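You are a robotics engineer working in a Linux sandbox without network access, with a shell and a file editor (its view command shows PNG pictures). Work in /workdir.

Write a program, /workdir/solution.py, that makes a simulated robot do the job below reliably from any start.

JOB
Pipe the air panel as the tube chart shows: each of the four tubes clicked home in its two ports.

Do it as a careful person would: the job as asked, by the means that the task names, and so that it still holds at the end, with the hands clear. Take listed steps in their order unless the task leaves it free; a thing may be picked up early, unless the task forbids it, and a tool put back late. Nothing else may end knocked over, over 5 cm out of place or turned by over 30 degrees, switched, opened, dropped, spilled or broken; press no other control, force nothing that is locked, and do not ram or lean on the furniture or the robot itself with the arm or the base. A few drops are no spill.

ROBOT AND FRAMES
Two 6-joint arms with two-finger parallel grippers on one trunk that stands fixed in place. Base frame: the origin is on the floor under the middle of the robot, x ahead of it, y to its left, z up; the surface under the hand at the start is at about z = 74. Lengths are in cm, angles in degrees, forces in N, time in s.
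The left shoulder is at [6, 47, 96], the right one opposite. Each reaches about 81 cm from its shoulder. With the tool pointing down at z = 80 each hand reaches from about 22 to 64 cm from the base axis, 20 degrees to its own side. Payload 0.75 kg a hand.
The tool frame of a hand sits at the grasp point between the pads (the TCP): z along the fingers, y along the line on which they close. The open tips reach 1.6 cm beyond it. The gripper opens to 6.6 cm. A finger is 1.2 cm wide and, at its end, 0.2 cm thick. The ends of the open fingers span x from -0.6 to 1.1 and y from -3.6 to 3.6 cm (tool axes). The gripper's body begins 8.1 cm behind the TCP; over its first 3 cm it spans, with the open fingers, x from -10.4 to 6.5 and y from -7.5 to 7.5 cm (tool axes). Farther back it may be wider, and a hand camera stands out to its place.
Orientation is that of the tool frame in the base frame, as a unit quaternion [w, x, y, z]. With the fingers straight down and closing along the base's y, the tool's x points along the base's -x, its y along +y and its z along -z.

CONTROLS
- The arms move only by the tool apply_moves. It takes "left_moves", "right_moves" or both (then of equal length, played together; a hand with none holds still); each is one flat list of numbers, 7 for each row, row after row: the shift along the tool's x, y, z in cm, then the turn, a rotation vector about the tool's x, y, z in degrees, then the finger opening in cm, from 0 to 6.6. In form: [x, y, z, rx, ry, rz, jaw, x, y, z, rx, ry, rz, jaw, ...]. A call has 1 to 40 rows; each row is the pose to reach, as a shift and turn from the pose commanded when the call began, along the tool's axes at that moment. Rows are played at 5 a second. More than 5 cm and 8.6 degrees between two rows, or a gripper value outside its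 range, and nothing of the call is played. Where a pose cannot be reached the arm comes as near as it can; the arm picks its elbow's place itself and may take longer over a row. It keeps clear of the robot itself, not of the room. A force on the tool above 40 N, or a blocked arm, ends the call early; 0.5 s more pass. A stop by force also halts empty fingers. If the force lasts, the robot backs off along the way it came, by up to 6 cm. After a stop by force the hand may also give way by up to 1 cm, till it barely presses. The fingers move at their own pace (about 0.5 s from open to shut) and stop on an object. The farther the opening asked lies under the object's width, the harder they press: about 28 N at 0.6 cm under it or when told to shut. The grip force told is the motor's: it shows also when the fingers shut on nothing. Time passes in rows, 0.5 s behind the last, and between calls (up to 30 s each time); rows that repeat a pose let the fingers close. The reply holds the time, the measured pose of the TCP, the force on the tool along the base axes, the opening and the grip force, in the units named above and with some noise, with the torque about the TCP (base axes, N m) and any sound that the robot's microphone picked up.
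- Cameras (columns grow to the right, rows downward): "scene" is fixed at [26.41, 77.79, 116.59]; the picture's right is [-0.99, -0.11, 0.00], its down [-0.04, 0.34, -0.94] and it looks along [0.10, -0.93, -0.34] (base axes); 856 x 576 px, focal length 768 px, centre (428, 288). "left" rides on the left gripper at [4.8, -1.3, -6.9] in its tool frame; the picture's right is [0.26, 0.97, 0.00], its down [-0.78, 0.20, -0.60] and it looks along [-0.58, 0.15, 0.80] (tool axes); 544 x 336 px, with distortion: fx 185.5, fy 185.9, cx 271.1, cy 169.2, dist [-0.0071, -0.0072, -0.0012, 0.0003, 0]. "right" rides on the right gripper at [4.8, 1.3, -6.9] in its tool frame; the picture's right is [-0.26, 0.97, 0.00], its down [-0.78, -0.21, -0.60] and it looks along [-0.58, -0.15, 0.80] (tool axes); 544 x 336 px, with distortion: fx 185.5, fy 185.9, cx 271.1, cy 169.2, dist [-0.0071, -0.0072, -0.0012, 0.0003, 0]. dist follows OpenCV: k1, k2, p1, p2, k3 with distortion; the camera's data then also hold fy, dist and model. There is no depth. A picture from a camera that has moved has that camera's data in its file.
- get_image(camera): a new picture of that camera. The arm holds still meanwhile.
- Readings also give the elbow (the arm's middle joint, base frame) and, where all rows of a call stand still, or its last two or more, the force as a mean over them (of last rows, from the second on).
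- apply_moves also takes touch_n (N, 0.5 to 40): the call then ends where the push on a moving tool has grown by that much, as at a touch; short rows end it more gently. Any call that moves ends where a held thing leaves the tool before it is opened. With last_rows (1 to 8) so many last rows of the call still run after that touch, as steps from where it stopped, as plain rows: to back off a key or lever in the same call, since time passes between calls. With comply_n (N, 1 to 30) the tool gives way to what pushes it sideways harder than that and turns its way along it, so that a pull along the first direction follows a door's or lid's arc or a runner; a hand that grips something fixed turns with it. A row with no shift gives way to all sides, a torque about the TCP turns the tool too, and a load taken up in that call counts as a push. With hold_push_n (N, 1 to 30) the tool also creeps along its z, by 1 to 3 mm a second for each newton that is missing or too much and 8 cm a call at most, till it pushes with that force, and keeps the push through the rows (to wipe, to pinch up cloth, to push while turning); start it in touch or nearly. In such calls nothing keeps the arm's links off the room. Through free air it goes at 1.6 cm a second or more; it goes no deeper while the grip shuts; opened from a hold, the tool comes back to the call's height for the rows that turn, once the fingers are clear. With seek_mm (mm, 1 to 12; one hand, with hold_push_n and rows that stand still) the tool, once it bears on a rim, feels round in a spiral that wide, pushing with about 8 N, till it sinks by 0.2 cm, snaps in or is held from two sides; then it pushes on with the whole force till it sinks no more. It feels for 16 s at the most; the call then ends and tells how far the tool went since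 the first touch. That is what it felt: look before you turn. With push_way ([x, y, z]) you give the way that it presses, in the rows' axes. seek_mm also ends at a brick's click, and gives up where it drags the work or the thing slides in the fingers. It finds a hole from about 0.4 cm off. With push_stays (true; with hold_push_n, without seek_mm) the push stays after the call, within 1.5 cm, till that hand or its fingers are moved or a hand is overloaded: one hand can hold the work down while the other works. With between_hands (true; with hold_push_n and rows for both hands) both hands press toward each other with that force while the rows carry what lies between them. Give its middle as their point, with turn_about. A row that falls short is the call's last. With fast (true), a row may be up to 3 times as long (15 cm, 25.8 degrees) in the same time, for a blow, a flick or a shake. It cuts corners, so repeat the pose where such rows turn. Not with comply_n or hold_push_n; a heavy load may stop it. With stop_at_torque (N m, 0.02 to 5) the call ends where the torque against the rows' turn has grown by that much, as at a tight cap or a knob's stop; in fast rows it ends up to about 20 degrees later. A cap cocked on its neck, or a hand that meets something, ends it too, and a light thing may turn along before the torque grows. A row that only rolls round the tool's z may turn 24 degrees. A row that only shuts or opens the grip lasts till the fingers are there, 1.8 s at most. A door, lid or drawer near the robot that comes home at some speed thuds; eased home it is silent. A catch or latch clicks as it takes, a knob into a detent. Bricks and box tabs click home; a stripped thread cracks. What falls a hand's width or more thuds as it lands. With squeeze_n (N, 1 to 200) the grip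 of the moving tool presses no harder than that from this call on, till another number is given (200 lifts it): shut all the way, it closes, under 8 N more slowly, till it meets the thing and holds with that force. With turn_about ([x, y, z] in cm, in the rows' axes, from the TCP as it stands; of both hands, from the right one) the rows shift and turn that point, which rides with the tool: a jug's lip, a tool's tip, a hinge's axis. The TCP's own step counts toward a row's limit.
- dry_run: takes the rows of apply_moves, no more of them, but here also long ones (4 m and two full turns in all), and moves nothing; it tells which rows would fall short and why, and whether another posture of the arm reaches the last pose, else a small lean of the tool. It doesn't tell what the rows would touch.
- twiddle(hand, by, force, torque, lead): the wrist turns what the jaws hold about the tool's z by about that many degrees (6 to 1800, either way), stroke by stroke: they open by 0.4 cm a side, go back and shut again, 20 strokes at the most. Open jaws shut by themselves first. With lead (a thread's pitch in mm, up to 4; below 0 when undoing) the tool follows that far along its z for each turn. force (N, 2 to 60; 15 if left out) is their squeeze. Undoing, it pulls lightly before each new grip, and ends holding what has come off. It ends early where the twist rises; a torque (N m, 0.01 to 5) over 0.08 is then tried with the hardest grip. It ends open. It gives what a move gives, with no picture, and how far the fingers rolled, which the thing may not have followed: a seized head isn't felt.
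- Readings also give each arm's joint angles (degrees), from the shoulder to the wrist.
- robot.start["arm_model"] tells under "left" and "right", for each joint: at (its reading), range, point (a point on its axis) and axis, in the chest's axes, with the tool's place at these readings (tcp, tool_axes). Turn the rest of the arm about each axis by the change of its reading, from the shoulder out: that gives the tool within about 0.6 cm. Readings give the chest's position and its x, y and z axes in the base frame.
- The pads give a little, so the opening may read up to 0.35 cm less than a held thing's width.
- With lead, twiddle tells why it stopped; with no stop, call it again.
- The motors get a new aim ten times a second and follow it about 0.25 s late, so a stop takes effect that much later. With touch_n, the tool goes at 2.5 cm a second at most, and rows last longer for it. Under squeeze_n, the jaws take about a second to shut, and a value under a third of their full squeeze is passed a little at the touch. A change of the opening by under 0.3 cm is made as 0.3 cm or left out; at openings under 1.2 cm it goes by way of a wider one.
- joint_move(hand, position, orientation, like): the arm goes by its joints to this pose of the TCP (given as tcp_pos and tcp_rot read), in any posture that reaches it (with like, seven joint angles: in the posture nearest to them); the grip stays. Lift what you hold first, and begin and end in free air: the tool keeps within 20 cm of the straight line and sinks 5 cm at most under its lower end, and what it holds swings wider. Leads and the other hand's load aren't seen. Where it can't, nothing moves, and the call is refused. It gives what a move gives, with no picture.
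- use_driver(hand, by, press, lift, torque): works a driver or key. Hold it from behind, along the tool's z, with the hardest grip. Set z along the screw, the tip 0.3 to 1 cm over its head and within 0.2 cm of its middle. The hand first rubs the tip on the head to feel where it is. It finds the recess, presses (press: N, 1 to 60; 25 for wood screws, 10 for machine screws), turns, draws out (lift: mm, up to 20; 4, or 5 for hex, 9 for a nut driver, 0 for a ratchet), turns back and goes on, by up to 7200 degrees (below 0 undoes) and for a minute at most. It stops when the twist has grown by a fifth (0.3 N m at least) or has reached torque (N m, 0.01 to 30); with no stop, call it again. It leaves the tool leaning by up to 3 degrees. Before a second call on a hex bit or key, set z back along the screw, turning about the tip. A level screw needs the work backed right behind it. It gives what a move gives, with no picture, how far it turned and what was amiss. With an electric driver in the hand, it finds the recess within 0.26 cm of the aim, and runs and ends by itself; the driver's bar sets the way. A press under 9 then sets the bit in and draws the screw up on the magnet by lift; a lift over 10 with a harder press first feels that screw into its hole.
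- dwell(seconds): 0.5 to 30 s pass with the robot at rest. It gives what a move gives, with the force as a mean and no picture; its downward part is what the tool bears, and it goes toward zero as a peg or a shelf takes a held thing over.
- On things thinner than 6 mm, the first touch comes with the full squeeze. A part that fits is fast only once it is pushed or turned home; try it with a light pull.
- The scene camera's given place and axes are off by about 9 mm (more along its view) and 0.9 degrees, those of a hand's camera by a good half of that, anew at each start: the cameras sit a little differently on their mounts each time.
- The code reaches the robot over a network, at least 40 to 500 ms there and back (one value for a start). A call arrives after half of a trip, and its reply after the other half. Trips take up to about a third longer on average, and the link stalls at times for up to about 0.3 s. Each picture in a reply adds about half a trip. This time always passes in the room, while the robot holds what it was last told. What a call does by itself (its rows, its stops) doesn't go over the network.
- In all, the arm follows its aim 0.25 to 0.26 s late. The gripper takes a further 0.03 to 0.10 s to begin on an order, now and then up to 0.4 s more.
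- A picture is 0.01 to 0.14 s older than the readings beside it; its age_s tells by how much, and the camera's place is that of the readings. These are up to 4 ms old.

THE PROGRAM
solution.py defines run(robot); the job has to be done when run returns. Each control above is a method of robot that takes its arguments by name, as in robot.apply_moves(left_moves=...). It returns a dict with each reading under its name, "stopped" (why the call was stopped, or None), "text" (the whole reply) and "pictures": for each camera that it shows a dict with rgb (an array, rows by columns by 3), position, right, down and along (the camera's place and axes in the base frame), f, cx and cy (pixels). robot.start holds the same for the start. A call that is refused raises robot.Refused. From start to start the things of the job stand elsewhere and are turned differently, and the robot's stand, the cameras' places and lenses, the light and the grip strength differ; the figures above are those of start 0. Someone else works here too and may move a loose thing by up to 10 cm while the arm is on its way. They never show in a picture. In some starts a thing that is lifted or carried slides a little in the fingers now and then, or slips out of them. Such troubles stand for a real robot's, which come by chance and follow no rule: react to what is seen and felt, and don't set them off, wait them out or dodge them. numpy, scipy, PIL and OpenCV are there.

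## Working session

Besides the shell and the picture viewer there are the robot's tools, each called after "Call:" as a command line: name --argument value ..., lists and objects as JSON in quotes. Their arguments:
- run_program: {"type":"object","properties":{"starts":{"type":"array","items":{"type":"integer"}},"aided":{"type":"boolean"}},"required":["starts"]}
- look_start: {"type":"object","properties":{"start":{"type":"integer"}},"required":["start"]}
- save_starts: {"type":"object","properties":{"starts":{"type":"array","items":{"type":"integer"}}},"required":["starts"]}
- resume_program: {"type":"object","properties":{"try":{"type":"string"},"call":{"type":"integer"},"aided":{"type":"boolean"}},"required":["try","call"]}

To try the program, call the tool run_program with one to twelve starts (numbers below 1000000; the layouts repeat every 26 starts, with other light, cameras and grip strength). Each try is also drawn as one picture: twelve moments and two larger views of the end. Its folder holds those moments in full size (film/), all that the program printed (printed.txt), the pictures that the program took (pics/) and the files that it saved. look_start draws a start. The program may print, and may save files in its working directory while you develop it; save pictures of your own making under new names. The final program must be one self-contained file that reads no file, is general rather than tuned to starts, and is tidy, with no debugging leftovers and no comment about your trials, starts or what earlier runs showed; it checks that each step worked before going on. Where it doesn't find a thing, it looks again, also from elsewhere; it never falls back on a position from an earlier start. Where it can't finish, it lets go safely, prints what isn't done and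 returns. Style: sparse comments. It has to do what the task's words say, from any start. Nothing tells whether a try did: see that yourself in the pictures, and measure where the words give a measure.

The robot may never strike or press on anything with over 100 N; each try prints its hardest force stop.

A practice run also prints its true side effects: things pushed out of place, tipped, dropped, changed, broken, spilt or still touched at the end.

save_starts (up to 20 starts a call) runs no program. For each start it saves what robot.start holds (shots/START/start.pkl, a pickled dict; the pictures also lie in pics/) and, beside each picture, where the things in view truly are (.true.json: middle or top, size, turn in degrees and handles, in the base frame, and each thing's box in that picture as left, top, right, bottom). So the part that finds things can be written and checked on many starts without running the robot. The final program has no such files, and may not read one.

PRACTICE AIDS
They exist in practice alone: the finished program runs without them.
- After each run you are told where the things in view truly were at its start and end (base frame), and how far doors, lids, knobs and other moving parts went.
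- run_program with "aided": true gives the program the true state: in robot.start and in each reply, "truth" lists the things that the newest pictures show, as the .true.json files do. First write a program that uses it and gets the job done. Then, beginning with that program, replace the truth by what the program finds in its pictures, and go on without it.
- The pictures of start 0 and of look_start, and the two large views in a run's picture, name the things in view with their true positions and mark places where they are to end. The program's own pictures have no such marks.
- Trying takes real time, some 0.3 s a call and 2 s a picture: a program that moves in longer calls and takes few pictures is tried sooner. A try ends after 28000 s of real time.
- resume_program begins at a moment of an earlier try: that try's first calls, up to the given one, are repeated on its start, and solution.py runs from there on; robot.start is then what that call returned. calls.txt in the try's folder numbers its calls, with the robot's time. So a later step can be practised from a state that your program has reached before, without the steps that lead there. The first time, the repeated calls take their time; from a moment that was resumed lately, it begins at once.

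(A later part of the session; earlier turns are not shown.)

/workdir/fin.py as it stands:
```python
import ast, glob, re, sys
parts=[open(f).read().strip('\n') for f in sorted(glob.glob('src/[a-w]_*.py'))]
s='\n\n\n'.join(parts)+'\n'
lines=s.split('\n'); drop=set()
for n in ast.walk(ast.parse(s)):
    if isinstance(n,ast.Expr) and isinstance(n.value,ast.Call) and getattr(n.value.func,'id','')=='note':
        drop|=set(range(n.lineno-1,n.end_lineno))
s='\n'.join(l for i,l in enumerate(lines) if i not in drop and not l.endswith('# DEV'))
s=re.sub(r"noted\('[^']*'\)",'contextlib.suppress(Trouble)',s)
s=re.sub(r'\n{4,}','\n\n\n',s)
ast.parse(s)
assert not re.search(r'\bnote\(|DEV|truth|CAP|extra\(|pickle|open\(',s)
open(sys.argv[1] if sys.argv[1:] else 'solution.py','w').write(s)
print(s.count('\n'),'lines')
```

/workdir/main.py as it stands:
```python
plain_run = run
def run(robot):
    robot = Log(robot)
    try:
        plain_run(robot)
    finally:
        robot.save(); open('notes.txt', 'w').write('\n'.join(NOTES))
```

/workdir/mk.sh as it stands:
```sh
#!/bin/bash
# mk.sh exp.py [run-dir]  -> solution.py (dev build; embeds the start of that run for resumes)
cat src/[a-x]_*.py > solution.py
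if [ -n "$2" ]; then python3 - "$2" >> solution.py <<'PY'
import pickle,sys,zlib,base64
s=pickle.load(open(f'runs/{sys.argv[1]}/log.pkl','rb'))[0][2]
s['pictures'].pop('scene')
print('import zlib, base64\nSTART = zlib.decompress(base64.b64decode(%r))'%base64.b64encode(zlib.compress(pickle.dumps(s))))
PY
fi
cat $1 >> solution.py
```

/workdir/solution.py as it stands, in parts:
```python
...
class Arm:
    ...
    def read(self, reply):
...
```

```bash
cd /workdir && sed -n 1,260p src/i_job.py
```

```text
FINGER_HEEL = np.array([0.82, 0, 1.64])
# Ahead, aside (cm) and push (N).
NUDGES = [(0, 0, 5), (-0.15, 0, 5), (0.15, 0, 5), (0, 0.1, 6), (0, -0.1, 6), (0, 0, 8)]
# Where the right hand looks from, the left one mirroring it: place, azimuth and lean.
SURVEYS = [(30, 16, 102, 0, 0), (34, 24, 100, 35, 0), (30, 17, 100, 0, 20), (49, 27, 99, 80, 0), (26, 22, 98, -20, 0), (42, 20, 101, 20, -10)]
LOOKOUTS = [(30, 17, 101, 0, 20), (34, 24, 101, 35, 0), (30, 14, 101, 10, 20), (26, 22, 101, -20, 10), (26, 30, 108, 20, 20), (30, 16, 102, 0, 0)]


class Job:
    def __init__(self, robot):
        self.robot, self.rng = robot, np.random.default_rng(0)
        self.arms = [Arm(robot, side) for side in ('left', 'right')]
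        self.panel, self.clicked, self.misled = None, set(), []
        self.presses, self.shifts = collections.Counter(), collections.Counter()

    def locate(self):
        """Finds the panel, from other places if need be. Returns the pictures that showed it."""
        pictures = self.robot.start['pictures']
        for x, y, z, azimuth, lean in LOOKOUTS:
            scene, *views = (View(pictures[name]) for name in ('scene', 'left', 'right'))
            if self.take_bearings(scene, views):
                self.planner = Planner(self.panel, self.arms, scene.p)
                return [scene.moved(self.scene_error), *views]
            for arm in self.arms:
                arm.play(route(arm, [(np.array([x, -y * arm.sign, z]), tool_axes(azimuth * arm.sign, lean))]))
            pictures = {name: self.robot.get_image(camera=name)['pictures'][name] for name in pictures}
        raise Trouble('the panel was not found')

    def take_bearings(self, scene, views):
        """Finds the panel, and the errors of the cameras and of the arms. Tells whether the pictures sufficed."""
        for arm, view in zip(self.arms, views):
            arm.calibrate(view, self.rng)
        if not all(arm.mount for arm in self.arms):
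            return False
        views = [arm.place(view) for arm, view in zip(self.arms, views)]
        self.panel, self.scene_error = find_panel(scene, [scene, *views], self.rng)
        shifts = []
        for arm, view in zip(self.arms, views):
            probe = copy.copy(arm)
            probe.spread = arm.spread + np.diag([0] * 6 + [2, 2, 0])
            if not self.panel or probe.register(view, self.panel, self.rng, 6) < 60:
                return False
            shifts.append((probe.p - arm.p) * [1, 1, 0])
        self.panel.origin -= np.mean(shifts, 0)
        self.scene_error[:3] -= np.mean(shifts, 0)
        for arm, view in zip(self.arms, views):
            arm.register(arm.place(view), self.panel, self.rng, 8)
            note('init', arm.side, arm.good, arm.p - arm.read_p, arm.share[0])
        note('panel', self.panel.origin, np.degrees(self.panel.R[1, 0]), self.scene_error, self.panel.good, *shifts)
        return True

    def scene(self):
        return View(self.robot.get_image(camera='scene')['pictures']['scene']).moved(self.scene_error)

    def look(self, arm):
        view = arm.picture()
        p = arm.p  # DEV
        arm.register(view, self.panel, self.rng)
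        note('  look', arm.side, arm.good, arm.p - p)
        return view

    def travel(self, arm, arrivals, heights, tubes):
        """Goes by the safest of several paths: up, away from the panel, across, and through one of these lists of stops."""
        paths, shifts = [], [np.zeros(3)]
        if arm.p[2] < 95:
            back = -unit(arm.R[:, 2] * [1, 1, 0])
            shifts += [np.array([min(self.panel.origin[0] - 17 - arm.p[0], -3), 0, 0]), 9 * back]
            shifts += [] if arm.held else [2 * back + side * np.cross(UP, back) for side in (-9, 9)]
        for height, shift, stops in itertools.product(heights, shifts, arrivals):
            low, high = (arm.p + UP * max(z - arm.p[2], 0) for z in (85.5, height))
            over = stops[0][0] + UP * max(height - stops[0][0][2], 0)
            poses = route(arm, [(low, arm.R), (low + shift, arm.R), (high + shift, arm.R), (over, stops[0][1]), *stops])
            if poses:
                paths.append((self.planner.path_cost(arm, poses, tubes), poses))
        paths.sort(key=lambda path: path[0])
        if not paths:
            raise Trouble('out of reach')
        note('  path', np.array([path[0] for path in paths[:6]]), len(paths[0][1]))
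        arm.go(next((poses for cost, poses in paths if cost < paths[0][0] + 10 and arm.can(poses)), paths[0][1]))

    def aside(self, arm):
        return np.array([26.0, -36 * arm.sign, 112]), tool_axes(20 * arm.sign, 0)

    def overlook(self, variant):
        """Takes both hands up over the bench, open."""
        x, y, z, azimuth, lean = SURVEYS[variant % len(SURVEYS)]
        for arm in sorted(self.arms, key=lambda a: a.p[2]):
            pose = np.array([x, 0.5 * self.panel.origin[1] - y * arm.sign, z]), tool_axes(azimuth * arm.sign, lean)
            for _ in range(4):
                snags = len(arm.snags)
                try:
                    self.travel(arm, [[pose]], (94, 99), self.planner.tubes())
                    if arm.jaw < OPEN:
                        arm.grip(OPEN, 1)
                    arm.snags = []
                    break
                except Trouble:
                    note('!!!! trouble overlook', sys.exc_info()[1])
                    if len(arm.snags) == snags:
                        self.withdraw(arm)
            if not arm.aim_known:
                arm.restate_aim()

    def survey(self, variant):
        self.overlook(variant)
        return [self.scene()] + [self.look(arm) for arm in self.arms]

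    def missed(self, port, views):
        """Whether more pictures show the port's collar with nothing over it than show its plug."""
        colour, votes = self.panel.filled[port], 0
        X = np.array([self.panel.seated(port, colour).at(t) for t in np.linspace(-0.9, 0.7, 6)])
        collar = cylinder(self.panel.port(port, COLLAR_FOOT), self.panel.port(port), 0.8 * COLLAR_R)
        for view in views:
            if view.shows(X).all():
                shares = {c: sample(view.share(c), view.project(X)).mean() for c in CHART}
                bare = sum(shares.values()) < 0.15 and sample(view.share('blue'), view.project(collar)).max() > 0.3
                votes += int(bare) - int(shares[colour] > 0.7)
        if votes >= 0: note('  seat', port, votes)  # DEV
        return votes > 0

    def inspect(self, views):
        """Checks that the plugs still stand in their ports; from more sides if one is missed or was heard to pop out."""
        filled = self.panel.filled
        if any(arm.pops for arm in self.arms) or any(self.missed(port, views) for port in filled):
            views = self.survey(1)[1:] + self.survey(2) + views[1:]
            lost = [port for port in filled if self.missed(port, views)]
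            for port in lost:
                note('!!!! trouble gone', port)
                del filled[port]
            heights = {port: self.panel.seated(port, colour).fitted(views, firmness([0.15, 0.15, 0.5], 4), (4, 3, 2, 2)).c[2]
                       for port, colour in filled.items()}
            doubts = max(sum(arm.pops for arm in self.arms) - len(lost), 0)
            self.clicked -= {*lost, *sorted(heights, key=heights.get, reverse=True)[:doubts]}
            note('  heights', heights, doubts)
            for arm in self.arms:
                arm.pops = 0
        return views

    def loose_plugs(self, views):
        """The plugs of each unfinished tube that are in no port. One that stands in its port counts as put there."""
        loose = {}
        for colour in CHART:
            plugs = find_plugs(self.panel, views, colour, self.rng, self.misled) if self.panel.ports(colour, False) else []
            for plug, port in itertools.product(list(plugs), self.panel.ports(colour, False)):
                if np.linalg.norm(plug.c - self.panel.port(port, HOME + 0.3)) < 1.0 and plug.a[2] < -0.8:
                    self.panel.filled[port] = colour
                    plugs.remove(plug)
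            if self.panel.ports(colour, False):
                loose[colour] = plugs[:len(self.panel.ports(colour, False))]
                note('found', colour, *[(p.c, p.a, round(p.cover, 2)) for p in loose[colour]])
        return loose

    def priorities(self, views, loose):
        """For each tube, how long piping it and shifting it should wait.

        A begun tube goes first, then one that lies across the panel, then those whose ports lie behind the others.
        A tube that another lies on waits till that one is off."""
        whole = [colour for colour in loose if not self.panel.ports(colour, True)]
        pipe = {colour: (colour in whole) * (20 * (whole != list(loose)) + 15 * any(c in loose for c in GOES_BEFORE[colour])) for colour in loose}
        shift = {colour: wait + 3 * self.shifts[colour] for colour, wait in pipe.items()}
        for colour in whole:
            if self.shifts[colour] < 3 and (len(loose[colour]) < 2 or any(self.panel.local(p.c)[0] > PLATE[0] + 1 for p in loose[colour])):
                pipe[colour], shift[colour] = pipe[colour] + 25, 20 * (whole != list(loose)) - 10
        votes = covers(self.panel, views)
        pairs = [(a, b) for (a, b), n in votes.items() if {a, b} <= set(whole) and n >= votes[b, a] and self.shifts[b] < 3]
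        for under, over in pairs * 2:
            shift[over] = min(shift[over], shift[under])
        for under in {under for under, _ in pairs}:
            pipe[under], shift[under] = pipe[under] + 25, shift[under] + 25
        note('prio', pipe, shift, dict(votes))
        return pipe, shift

    def choose(self, views, loose):
        """The best next thing to do with one of the loose plugs."""
        self.planner.update(views, loose)
        pipe, shift = self.priorities(views, loose)
        options = [(pipe[c], self.planner.direct, c) for c in loose] + [(shift[c] + 3, self.planner.relays, c) for c in loose]
        plans = []
        for wait, ways, colour in sorted(options, key=lambda option: option[0]):
            if all(plan.cost > wait + (5 if ways == self.planner.relays else 1) for plan in plans):
                plans += [plan._replace(cost=plan.cost + wait) for plan in ways(loose[colour])]
        for plan in sorted(plans, key=lambda plan: plan.cost)[:30]:
            p, R = grip_pose(plan.plug.moved(-plan.back), plan.slant, plan.side, BITE)
            if plan.arm.can(route(plan.arm, [(p + [-0.7, 0, 6], R), (p - [0.7, 0, 0], R)]) or [plan.arm.aim]):
                return plan
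        return None

    def pick(self, plan):
        """Takes a plug by its body, or by its tube, and lifts it."""
        _, arm, plug, slant, side, _, back = plan
        bite, way = self.planner.bite(plug.moved(-back), slant, side, 1.3 if back else BITE), approach(slant)
        p, R = grip_pose(plug.moved(-back), slant, side, bite)
        arm.jaw = 4.0
        self.travel(arm, [[(p - 5.5 * R @ way, R)]], (93, 99), self.planner.tubes(plug.colour, plug.moved(-back)))
        for spread in (1.3, 0.6, 0.6, 0.6, 0.6):
            plug = find_again(plug, self.look(arm), self.rng, spread)
            if plug is None:
                self.misled.append(plan.plug)
                raise Trouble('the plug is not where it was')
            p, R = grip_pose(plug.moved(-back), slant, side, bite)
            off = R.T @ (p - arm.p) - 2.2 * way
            note('  plug', plug.c, plug.a, plug.cover, 'off', off, np.degrees(rotvec(R @ arm.R.T)))
            if np.linalg.norm(off) < 0.8 and np.linalg.norm(rotvec(R @ arm.R.T)) < 0.1:
                break
            if not self.planner.allows(arm, p + max(plan.plug.c[2] - plug.c[2], 0) * UP, R):
                raise Trouble('the plug cannot be taken this way')
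            arm.jaw = GAPE
            arm.steer(p - 2.2 * R @ way, R)
        else:
            raise Trouble('the hand did not settle at the plug')
        point, goal, way = grip_point(slant, bite), plug.at(-back), R @ way
        if abs(off[1]) > 0.2:
            arm.creep(point, goal - 1.9 * way)
        arm.steer(p - 0.5 * way, R)
        note('  down', arm.at(point) - goal)
        if (goal - arm.at(point)) @ way > 1.1:
            raise Trouble('something is in the way of the fingers')
        if bite < BITE:
            arm.creep(point, goal + 0.05 * UP, 2.0)
        else:
            arm.creep(point, goal)
        note('  down', arm.at(point) - goal, arm.force)
        arm.grip(0)
        note('  grip', arm.opening)
        if arm.holds() != ('tube' if back else 'plug'):
            raise Trouble('the fingers missed the plug')
        arm.held = Plug(plug.colour, arm.R.T @ (plug.c - arm.p) * [1, 0, 1], arm.R.T @ plug.a * [1, 0, 1])
        arm.steer(arm.p - way + 2 * UP, arm.R)
        if not back:
            self.check_hold(arm, [self.look(arm)], False)

    def check_hold(self, arm, views, steady=True):
        """Brings the knowledge of how the plug lies in the hand up to date; steady, it has hardly moved since the last look."""
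        if arm.holds() != 'plug':
            arm.held = arm.held.moved(2)
            raise Trouble('the plug left the fingers')
        held, views = arm.held, [arm.on_held(view) for view in views]
        wide, reaches = firmness([0.5, 0.05, 0.5], [2, 10, 2]), (9, 6, 4, 3, 2, 2)
        free = held.fitted(views[:1], wide, reaches)
        if free.cover < 0.55:
            slid = [Plug(held.colour, held.at(along), rot([0, turn, 0]) @ held.a).fitted(views[:1], wide, reaches)
                    for along in (-1, 0, 1) for turn in (-0.45, 0, 0.45)]
            free = max([free] + slid, key=lambda f: f.cover + 0.15 * (f is free))
        if free.cover < 0.22:
            raise Trouble('the plug is not well held')
        # The hand's own camera tells little of how far off the plug is and how it slants.
        shift, turn, surprise = (0.1, 3.5, 25) if steady else (0.25, 5, 10)
        sight = unit(free.c - views[0].p)
        starts = (held, Plug(held.colour, free.c - (free.c - held.c) @ sight * sight, held.a), free)
        fits = [start.fitted(views, firmness([shift, 0.05, shift], [1.5, turn, 1.5]), (4, 3, 2, 2, 2), (0.15, 1.5)[:len(views)]) for start in starts]
        arm.held = fit = max(fits, key=lambda f: f.agreed[0] + 1.5 * sum(f.agreed[1:])
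                             - min(((f.c - held.c) @ sight / shift) ** 2 + ((f.slant() - held.slant()) / turn) ** 2, surprise))
        fit.spread = 0.1 if sum(fit.agreed[1:]) >= 14 else 0.2
        note('  held', fit.c, fit.slant(), fit.agreed, 'free', free.c, free.slant(), free.cover, arm.opening)
        dev_truth(self, arm, arm.held)  # DEV

    @staticmethod
    def check_grip(held):
        """Whether the plug lies in the fingers well enough to be put in a port."""
        slide = held.c - grip_point(held.slant(), BITE)
```

```bash
cd /workdir && sed -n 260,501p src/i_job.py; cat src/x_log.py
```

```text
        slide = held.c - grip_point(held.slant(), BITE)
        along, bite = slide @ held.a, BITE + slide @ np.cross(np.eye(3)[1], held.a)
        if not (36 < held.slant() < 84 and -0.7 < along < 0.9 and bite > 0.3 - held.spread):
            note('  along', along, 'bite', bite)
            raise Trouble('the plug has slid in the fingers')

    def hoist(self, arm):
        """Lifts a loose tube by its held plug till it hangs free."""
        x, y, z = arm.R @ arm.held.a
        way = unit([x + abs(z) / 2, y, 0])
        for back in (1, 0.6, 0.3, 0, -0.4):
            poses = route(arm, [(np.r_[(arm.p - back * b * way)[:2], z], arm.R) for b, z in ((3, 88), (10, 99), (15, HANG))])
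            if poses and arm.can(poses):
                note('  hoist', back)
                arm.go(poses)
                break
        if arm.holds() == 'plug':
            with contextlib.suppress(Trouble):
                self.check_hold(arm, [self.look(arm)], False)

    def lay(self, arm):
        """Lays the held plug on the table, and a loose tube straight behind it."""
        if not self.panel.ports(arm.held.colour, True):
            self.hoist(arm)
        stops = self.planner.rest(arm, arm.held, arm.p)[1]
        if stops is None:
            raise Trouble('there is no place to lay the plug')
        p, R = stops[-1][0] - 2.3 * UP, stops[-1][1]
        note('lay', p, R @ arm.held.a)
        self.planner.used.append(p)
        self.travel(arm, [stops], (max(stops[0][0][2], 85), 90)[:1 + (len(stops) == 1)], self.planner.tubes(arm.held.colour))
        self.look(arm)
        arm.steer(p, R)
        arm.release()
        self.withdraw(arm)

    def insert(self, arm, port):
        """Feels the held plug's stem into the port, as far as it goes without force."""
        self.check_grip(arm.held)
        azimuth = self.planner.place(arm, arm.held, port, trail(arm.R @ arm.held.a))[1]
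        note('insert', port, azimuth)
        if azimuth is None:
            raise Trouble('the port cannot be reached with this grip')
        mouth, tries, turns = self.panel.port(port), [], 0
        p, R = upright_pose(arm.held, azimuth, mouth + 2.5 * UP)
        gates = [[(p - back * heading(azimuth) + rise * UP, R), (p + 1.5 * UP, R), (p, R)] for back, rise in ((7, 2.5), (13, 3.5))]
        self.travel(arm, gates, (85, 91), self.planner.tubes(arm.held.colour))
        while len(tries) < 8 and turns < 9:
            self.check_hold(arm, [self.look(arm), self.scene()], turns + len(tries) > 0)
            held, tip = arm.held, arm.held.at(TIP)
            tilt = angle(arm.R @ held.a, -UP)
            note('  tip', arm.at(tip) - mouth, 'tilt', tilt)
            self.check_grip(held)
            if not self.planner.allows(arm, *upright_pose(held, azimuth, mouth - UP), port):
                raise Trouble('the port cannot be reached with this grip')
            if arm.at(tip)[2] > MOUTH + 1.9 or tilt > 3 + 0.5 * turns:
                arm.steer(*upright_pose(held, azimuth, mouth + 1.1 * UP))
                turns += 1
                continue
            spot = next_spot(tries, azimuth, held.spread)
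            note('  spot', spot @ heading(azimuth), spot @ heading(azimuth + 90))
            self.peck(arm, tip, mouth + spot, azimuth)
            off = arm.at(tip) - mouth
            tries.append((off, -1.05 < off[2] < -0.1))
            if -1.2 < off[2] < -0.55:
                self.check_hold(arm, [self.look(arm), self.scene()])
                tip = arm.held.at(TIP)
                off = arm.at(tip) - mouth
                note('  in', off, angle(arm.R @ arm.held.a, -UP))
                if off[2] < -0.55 and np.linalg.norm(off[:2]) < (0.55 if off[2] > -1 else 0.3):
                    return
            arm.creep(tip, np.r_[arm.at(tip)[:2], MOUTH + 0.6])
        raise Trouble('the stem did not go in')

    def peck(self, arm, tip, spot, azimuth):
        """Lowers the stem's tip on a spot and nudges it about under a light push, for as long as it sinks."""
        for near in (0.06, 0.07, 0.09, 0.12):
            off = arm.at(tip) - spot
            if np.linalg.norm(off[:2]) < near and 0.05 < off[2] < 0.55:
                break
            arm.creep(tip, spot + (0.3 + 0.3 * min(np.linalg.norm(off[:2]), 1)) * UP)
            note('    at', arm.at(tip) - spot)
        arm.creep(tip, spot - 0.05 * UP, 2.5)
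        centre, k = arm.at(tip), 0
        note('   peck', centre - spot, arm.force)
        for _ in range(12):
            depth = MOUTH - centre[2]
            if depth > 0.88 or k >= (2 if depth > 0.66 else 3 if depth < 0.03 else len(NUDGES)):
                break
            ahead, aside, force = NUDGES[k]
            arm.creep(tip, centre + ahead * heading(azimuth) + aside * heading(azimuth + 90) - 0.15 * (depth > 0.2) * UP, force)
            note('    in', arm.at(tip) - spot, arm.force, k)
            centre, k = (arm.at(tip), 0) if arm.at(tip)[2] < centre[2] - 0.1 else (centre, k + 1)

    def standing(self, arm, port, colour):
        """The plug in the port as the hand's camera shows it between the open fingers, or None."""
        view, home = self.look(arm), self.panel.seated(port, colour)
        fits = [Plug(colour, home.at(-rise), -UP).fitted([view], firmness([0.2, 0.2, 0.6], 6)) for rise in (0, 0.6)]
        fit = max(fits, key=lambda f: f.cover)
        note('  stands', fit.c - home.c, fit.a, fit.cover)
        return fit if fit.cover > 0.3 and np.linalg.norm((fit.at(BODY_HALF) - home.c)[:2]) < 0.6 else None

    def click(self, arm, port, colour, fresh):
        """Shuts the fingers loosely round the tube and presses on the plug's shoulder till it snaps home."""
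        self.presses[port] += 1
        goal = self.panel.port(port, HOME + BODY_HALF + 0.4) + 0.08 * unit(arm.R[:, 2] * [1, 1, 0])
        for attempt in range(4):
            arm.steer(goal + 0.9 * UP - arm.R @ FINGER_HEEL, arm.R)
            plug = self.standing(arm, port, colour)
            if plug is None:
                raise Trouble('the plug does not stand in the port')
            self.panel.filled[port] = colour
            self.planner.bend(colour)
            if (attempt or not fresh) and plug.c[2] < HOME + 0.25:
                self.clicked.add(port)
                return
            shoulder = np.r_[goal[:2], max(plug.c[2], HOME + 0.3) + BODY_HALF]
            for _ in range(4):
                off = shoulder + 0.55 * UP - arm.at(FINGER_HEEL)
                note('  heel', off)
                if np.linalg.norm(off[:2]) < 0.13 and off[2] < 0.25:
                    break
                arm.creep(FINGER_HEEL, shoulder + 0.55 * UP)
            arm.grip(0.55, 3)
            arm.creep(FINGER_HEEL, shoulder, 3.0)
            for force in (10, 17, 22, 26, 29):
                if arm.snapped or arm.at(FINGER_HEEL)[2] < goal[2] - 1.2:
                    break
                arm.creep(FINGER_HEEL, np.r_[goal[:2], arm.at(FINGER_HEEL)[2]], force)
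                note('  press', force, arm.at(FINGER_HEEL) - goal, arm.force, arm.opening)
            arm.creep(FINGER_HEEL, arm.at(FINGER_HEEL) + 0.3 * UP)
            arm.grip(GAPE)
            if arm.snapped:
                self.standing(arm, port, colour)  # DEV
                self.clicked.add(port)
                return
        raise Trouble('the plug did not click')

    def press_again(self, port):
        """Goes back to a plug that stands in its port but is not known to be home."""
        colour = self.panel.filled[port]
        held = in_grip(colour, SLANTS[0])
        (_, azimuth), arm = min(((self.planner.place(arm, held, port), arm) for arm in self.arms), key=lambda way: way[0][0])
        note('==== again', port, arm.side, azimuth)
        if azimuth is None:
            self.presses[port] += 1
            return
        self.make_room(arm)
        p, R = upright_pose(held, azimuth, self.panel.port(port) + 1.5 * UP)
        arm.jaw, arm.snapped = GAPE, False
        self.travel(arm, [[(p - 12 * heading(azimuth) + 3 * UP, R), (p - 4 * heading(azimuth), R)]], (93, 99), self.planner.tubes())
        self.look(arm)
        self.click(arm, port, colour, False)
        self.withdraw(arm)

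    def make_room(self, arm):
        other = self.arms[arm is self.arms[0]]
        self.travel(other, [[self.aside(other)]], (99,), self.planner.tubes())

    def withdraw(self, arm):
        """Draws the open fingers off whatever they stand round."""
        back = -arm.R @ approach(SLANTS[0])
        with noted('withdraw'):
            arm.go(route(arm, [(arm.p + 4 * back + UP, arm.R), (arm.p + 7 * back + 3 * UP, arm.R)])
                   or route(arm, [(arm.p + 3 * back + UP, arm.R)]) or route(arm, [(arm.p + 4 * UP, arm.R)]))

    def carry_out(self, plan):
        arm, colour = plan.arm, plan.plug.colour
        note('==== pipe', arm.side, colour, plan.plug.c, plan.slant, plan.side, plan.port, plan.cost, plan.back)
        self.make_room(arm)
        self.pick(plan)
        if plan.port is None:
            self.shifts[colour] += 1
            self.lay(arm)
            return
        arm.snapped = False
        self.insert(arm, plan.port)
        arm.release()
        self.click(arm, plan.port, colour, True)
        self.withdraw(arm)

    def recover(self):
        """Lays down what a hand holds, and frees the fingers."""
        for arm in self.arms:
            if arm.held and arm.holds():
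                with noted('recover lay'):
                    self.lay(arm)
            if arm.p[2] < 95 or arm.jaw < GAPE:
                with noted('recover release'):
                    arm.release()
            if arm.p[2] < 95:
                self.withdraw(arm)

    def attempt(self, plan, port):
        """Carries out a plan, or presses the plug in this port again. Returns new pictures of the bench."""
        try:
            if plan:
                self.carry_out(plan)
            else:
                self.press_again(port)
            return self.survey(0)
        except Trouble as trouble:
            note('!!!! trouble', trouble)
            print(f'{plan.plug.colour if plan else self.panel.filled[port]} tube: {trouble}')
        if plan:
            self.planner.failures.append(plan)
        else:
            self.presses[port] += 1
        self.recover()
        return self.survey(0) + self.survey(1 + len(self.planner.failures) % 2)[1:]

    def work(self):
        views, looks = self.locate(), 0
        for _ in range(90):
            if self.robot.t > CAP: break  # DEV
            views = self.inspect(views)
            loose = self.loose_plugs(views)
            unsure = [port for port in self.panel.filled if port not in self.clicked and self.presses[port] < 4]
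            if unsure:
                views, looks = self.attempt(None, unsure[0]), 0
                continue
            plan = self.choose(views, loose)
            if not loose or plan is None and looks >= 2 * len(SURVEYS):
                return
            unseen = any(len(plugs) < len(self.panel.ports(colour, False)) for colour, plugs in loose.items())
            if plan is None or looks < (len(SURVEYS) - 1 if plan.cost > 20 else 2 if plan.cost > 15 or unseen else 0):
                looks += 1
                views = self.survey(looks) + views[1:5]
            else:
                views, looks = self.attempt(plan, None), 0


def run(robot):
    job = Job(robot)
    try:
        job.work()
    except Exception as error:
        note(traceback.format_exc())
        print('Stopped:', error)
        job.recover()
    undone = [f'the {colour} plug in {port}' for colour, ports in CHART.items() for port in ports if port not in job.clicked]
    print('Not done: ' + ', '.join(undone) if undone else 'All four tubes are clicked home.')
import pickle, time, traceback, sys
ROBOT = []
class Log:
    def __init__(self, robot):
        self.r = robot; self.start = robot.start; self.Refused = robot.Refused; self.items = [('start', {}, robot.start)]; self.t = 0; self.pics = 0
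        ROBOT[:] = [self]
    def __getattr__(self, name):
        f = getattr(self.r, name)
        def g(**kw):
            out = f(**kw)
            small = dict(out); small['pictures'] = {c: {k: v for k, v in p.items() if k != 'rgb'} for c, p in out['pictures'].items()}
            self.items.append((name, kw, small)); self.t = out.get('t', self.t); self.pics += name == 'get_image'
            return out
        return g
    def save(self):
        pickle.dump(self.items, open('log.pkl', 'wb'))
NOTES = []
def fmt(x):
    if isinstance(x, float): return '%.2f' % x
    if isinstance(x, np.ndarray): return '[' + ' '.join('%.2f' % v for v in x.ravel()) + ']'
    if isinstance(x, tuple): return '(' + ' '.join(map(fmt, x)) + ')'
    return str(x)
def note(*a):
    r = ROBOT[0] if ROBOT else None
    NOTES.append(('%3d p%d %3.0fs ' % (len(r.items) - 1, r.pics, r.t) if r else '') + ' '.join(map(fmt, a)))
def extra(r):
    return [l[:170] for l in r['text'].split('\n') if not l.startswith(('t:', 'left_', 'right_', 'chest', 'left joints', 'right joints'))]
def dev_truth(job, arm, fit):
    T = [t for t in ROBOT[0].items[-1][2].get('truth') or [] if t['name'] == fit.colour + ' tube plug']
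    if T:
        m = job.panel.local(arm.at(fit.at(0.7))); o = job.panel.origin
        m = m + [47.3 + 5 * round((o[0] - 47.3) / 5), 5 * round((o[1] + .2) / 5) - .2, 0]
        t = min(T, key=lambda t: np.linalg.norm(m - t['centre'])); h = unit(arm.R[:, 2] * [1, 1, 0]); e = m - t['centre']
        note('      est-truth rad/tan/z', np.array([e @ h, e @ np.cross(UP, h), e[2]]), 'tilt', angle(arm.R @ fit.a, -UP), t['tilt'])
CAP = 2400

@contextlib.contextmanager
def noted(what):
    try: yield
    except Trouble as trouble: note('!!!! trouble', what, trouble)
```

```bash
cd /workdir && ./mk.sh main.py && python3 -c "import ast;ast.parse(open('solution.py').read())" && python3 fin.py /tmp/final_try.py && rm -rf src_031 && cp -r src src_031
```

```text
1715 lines
```

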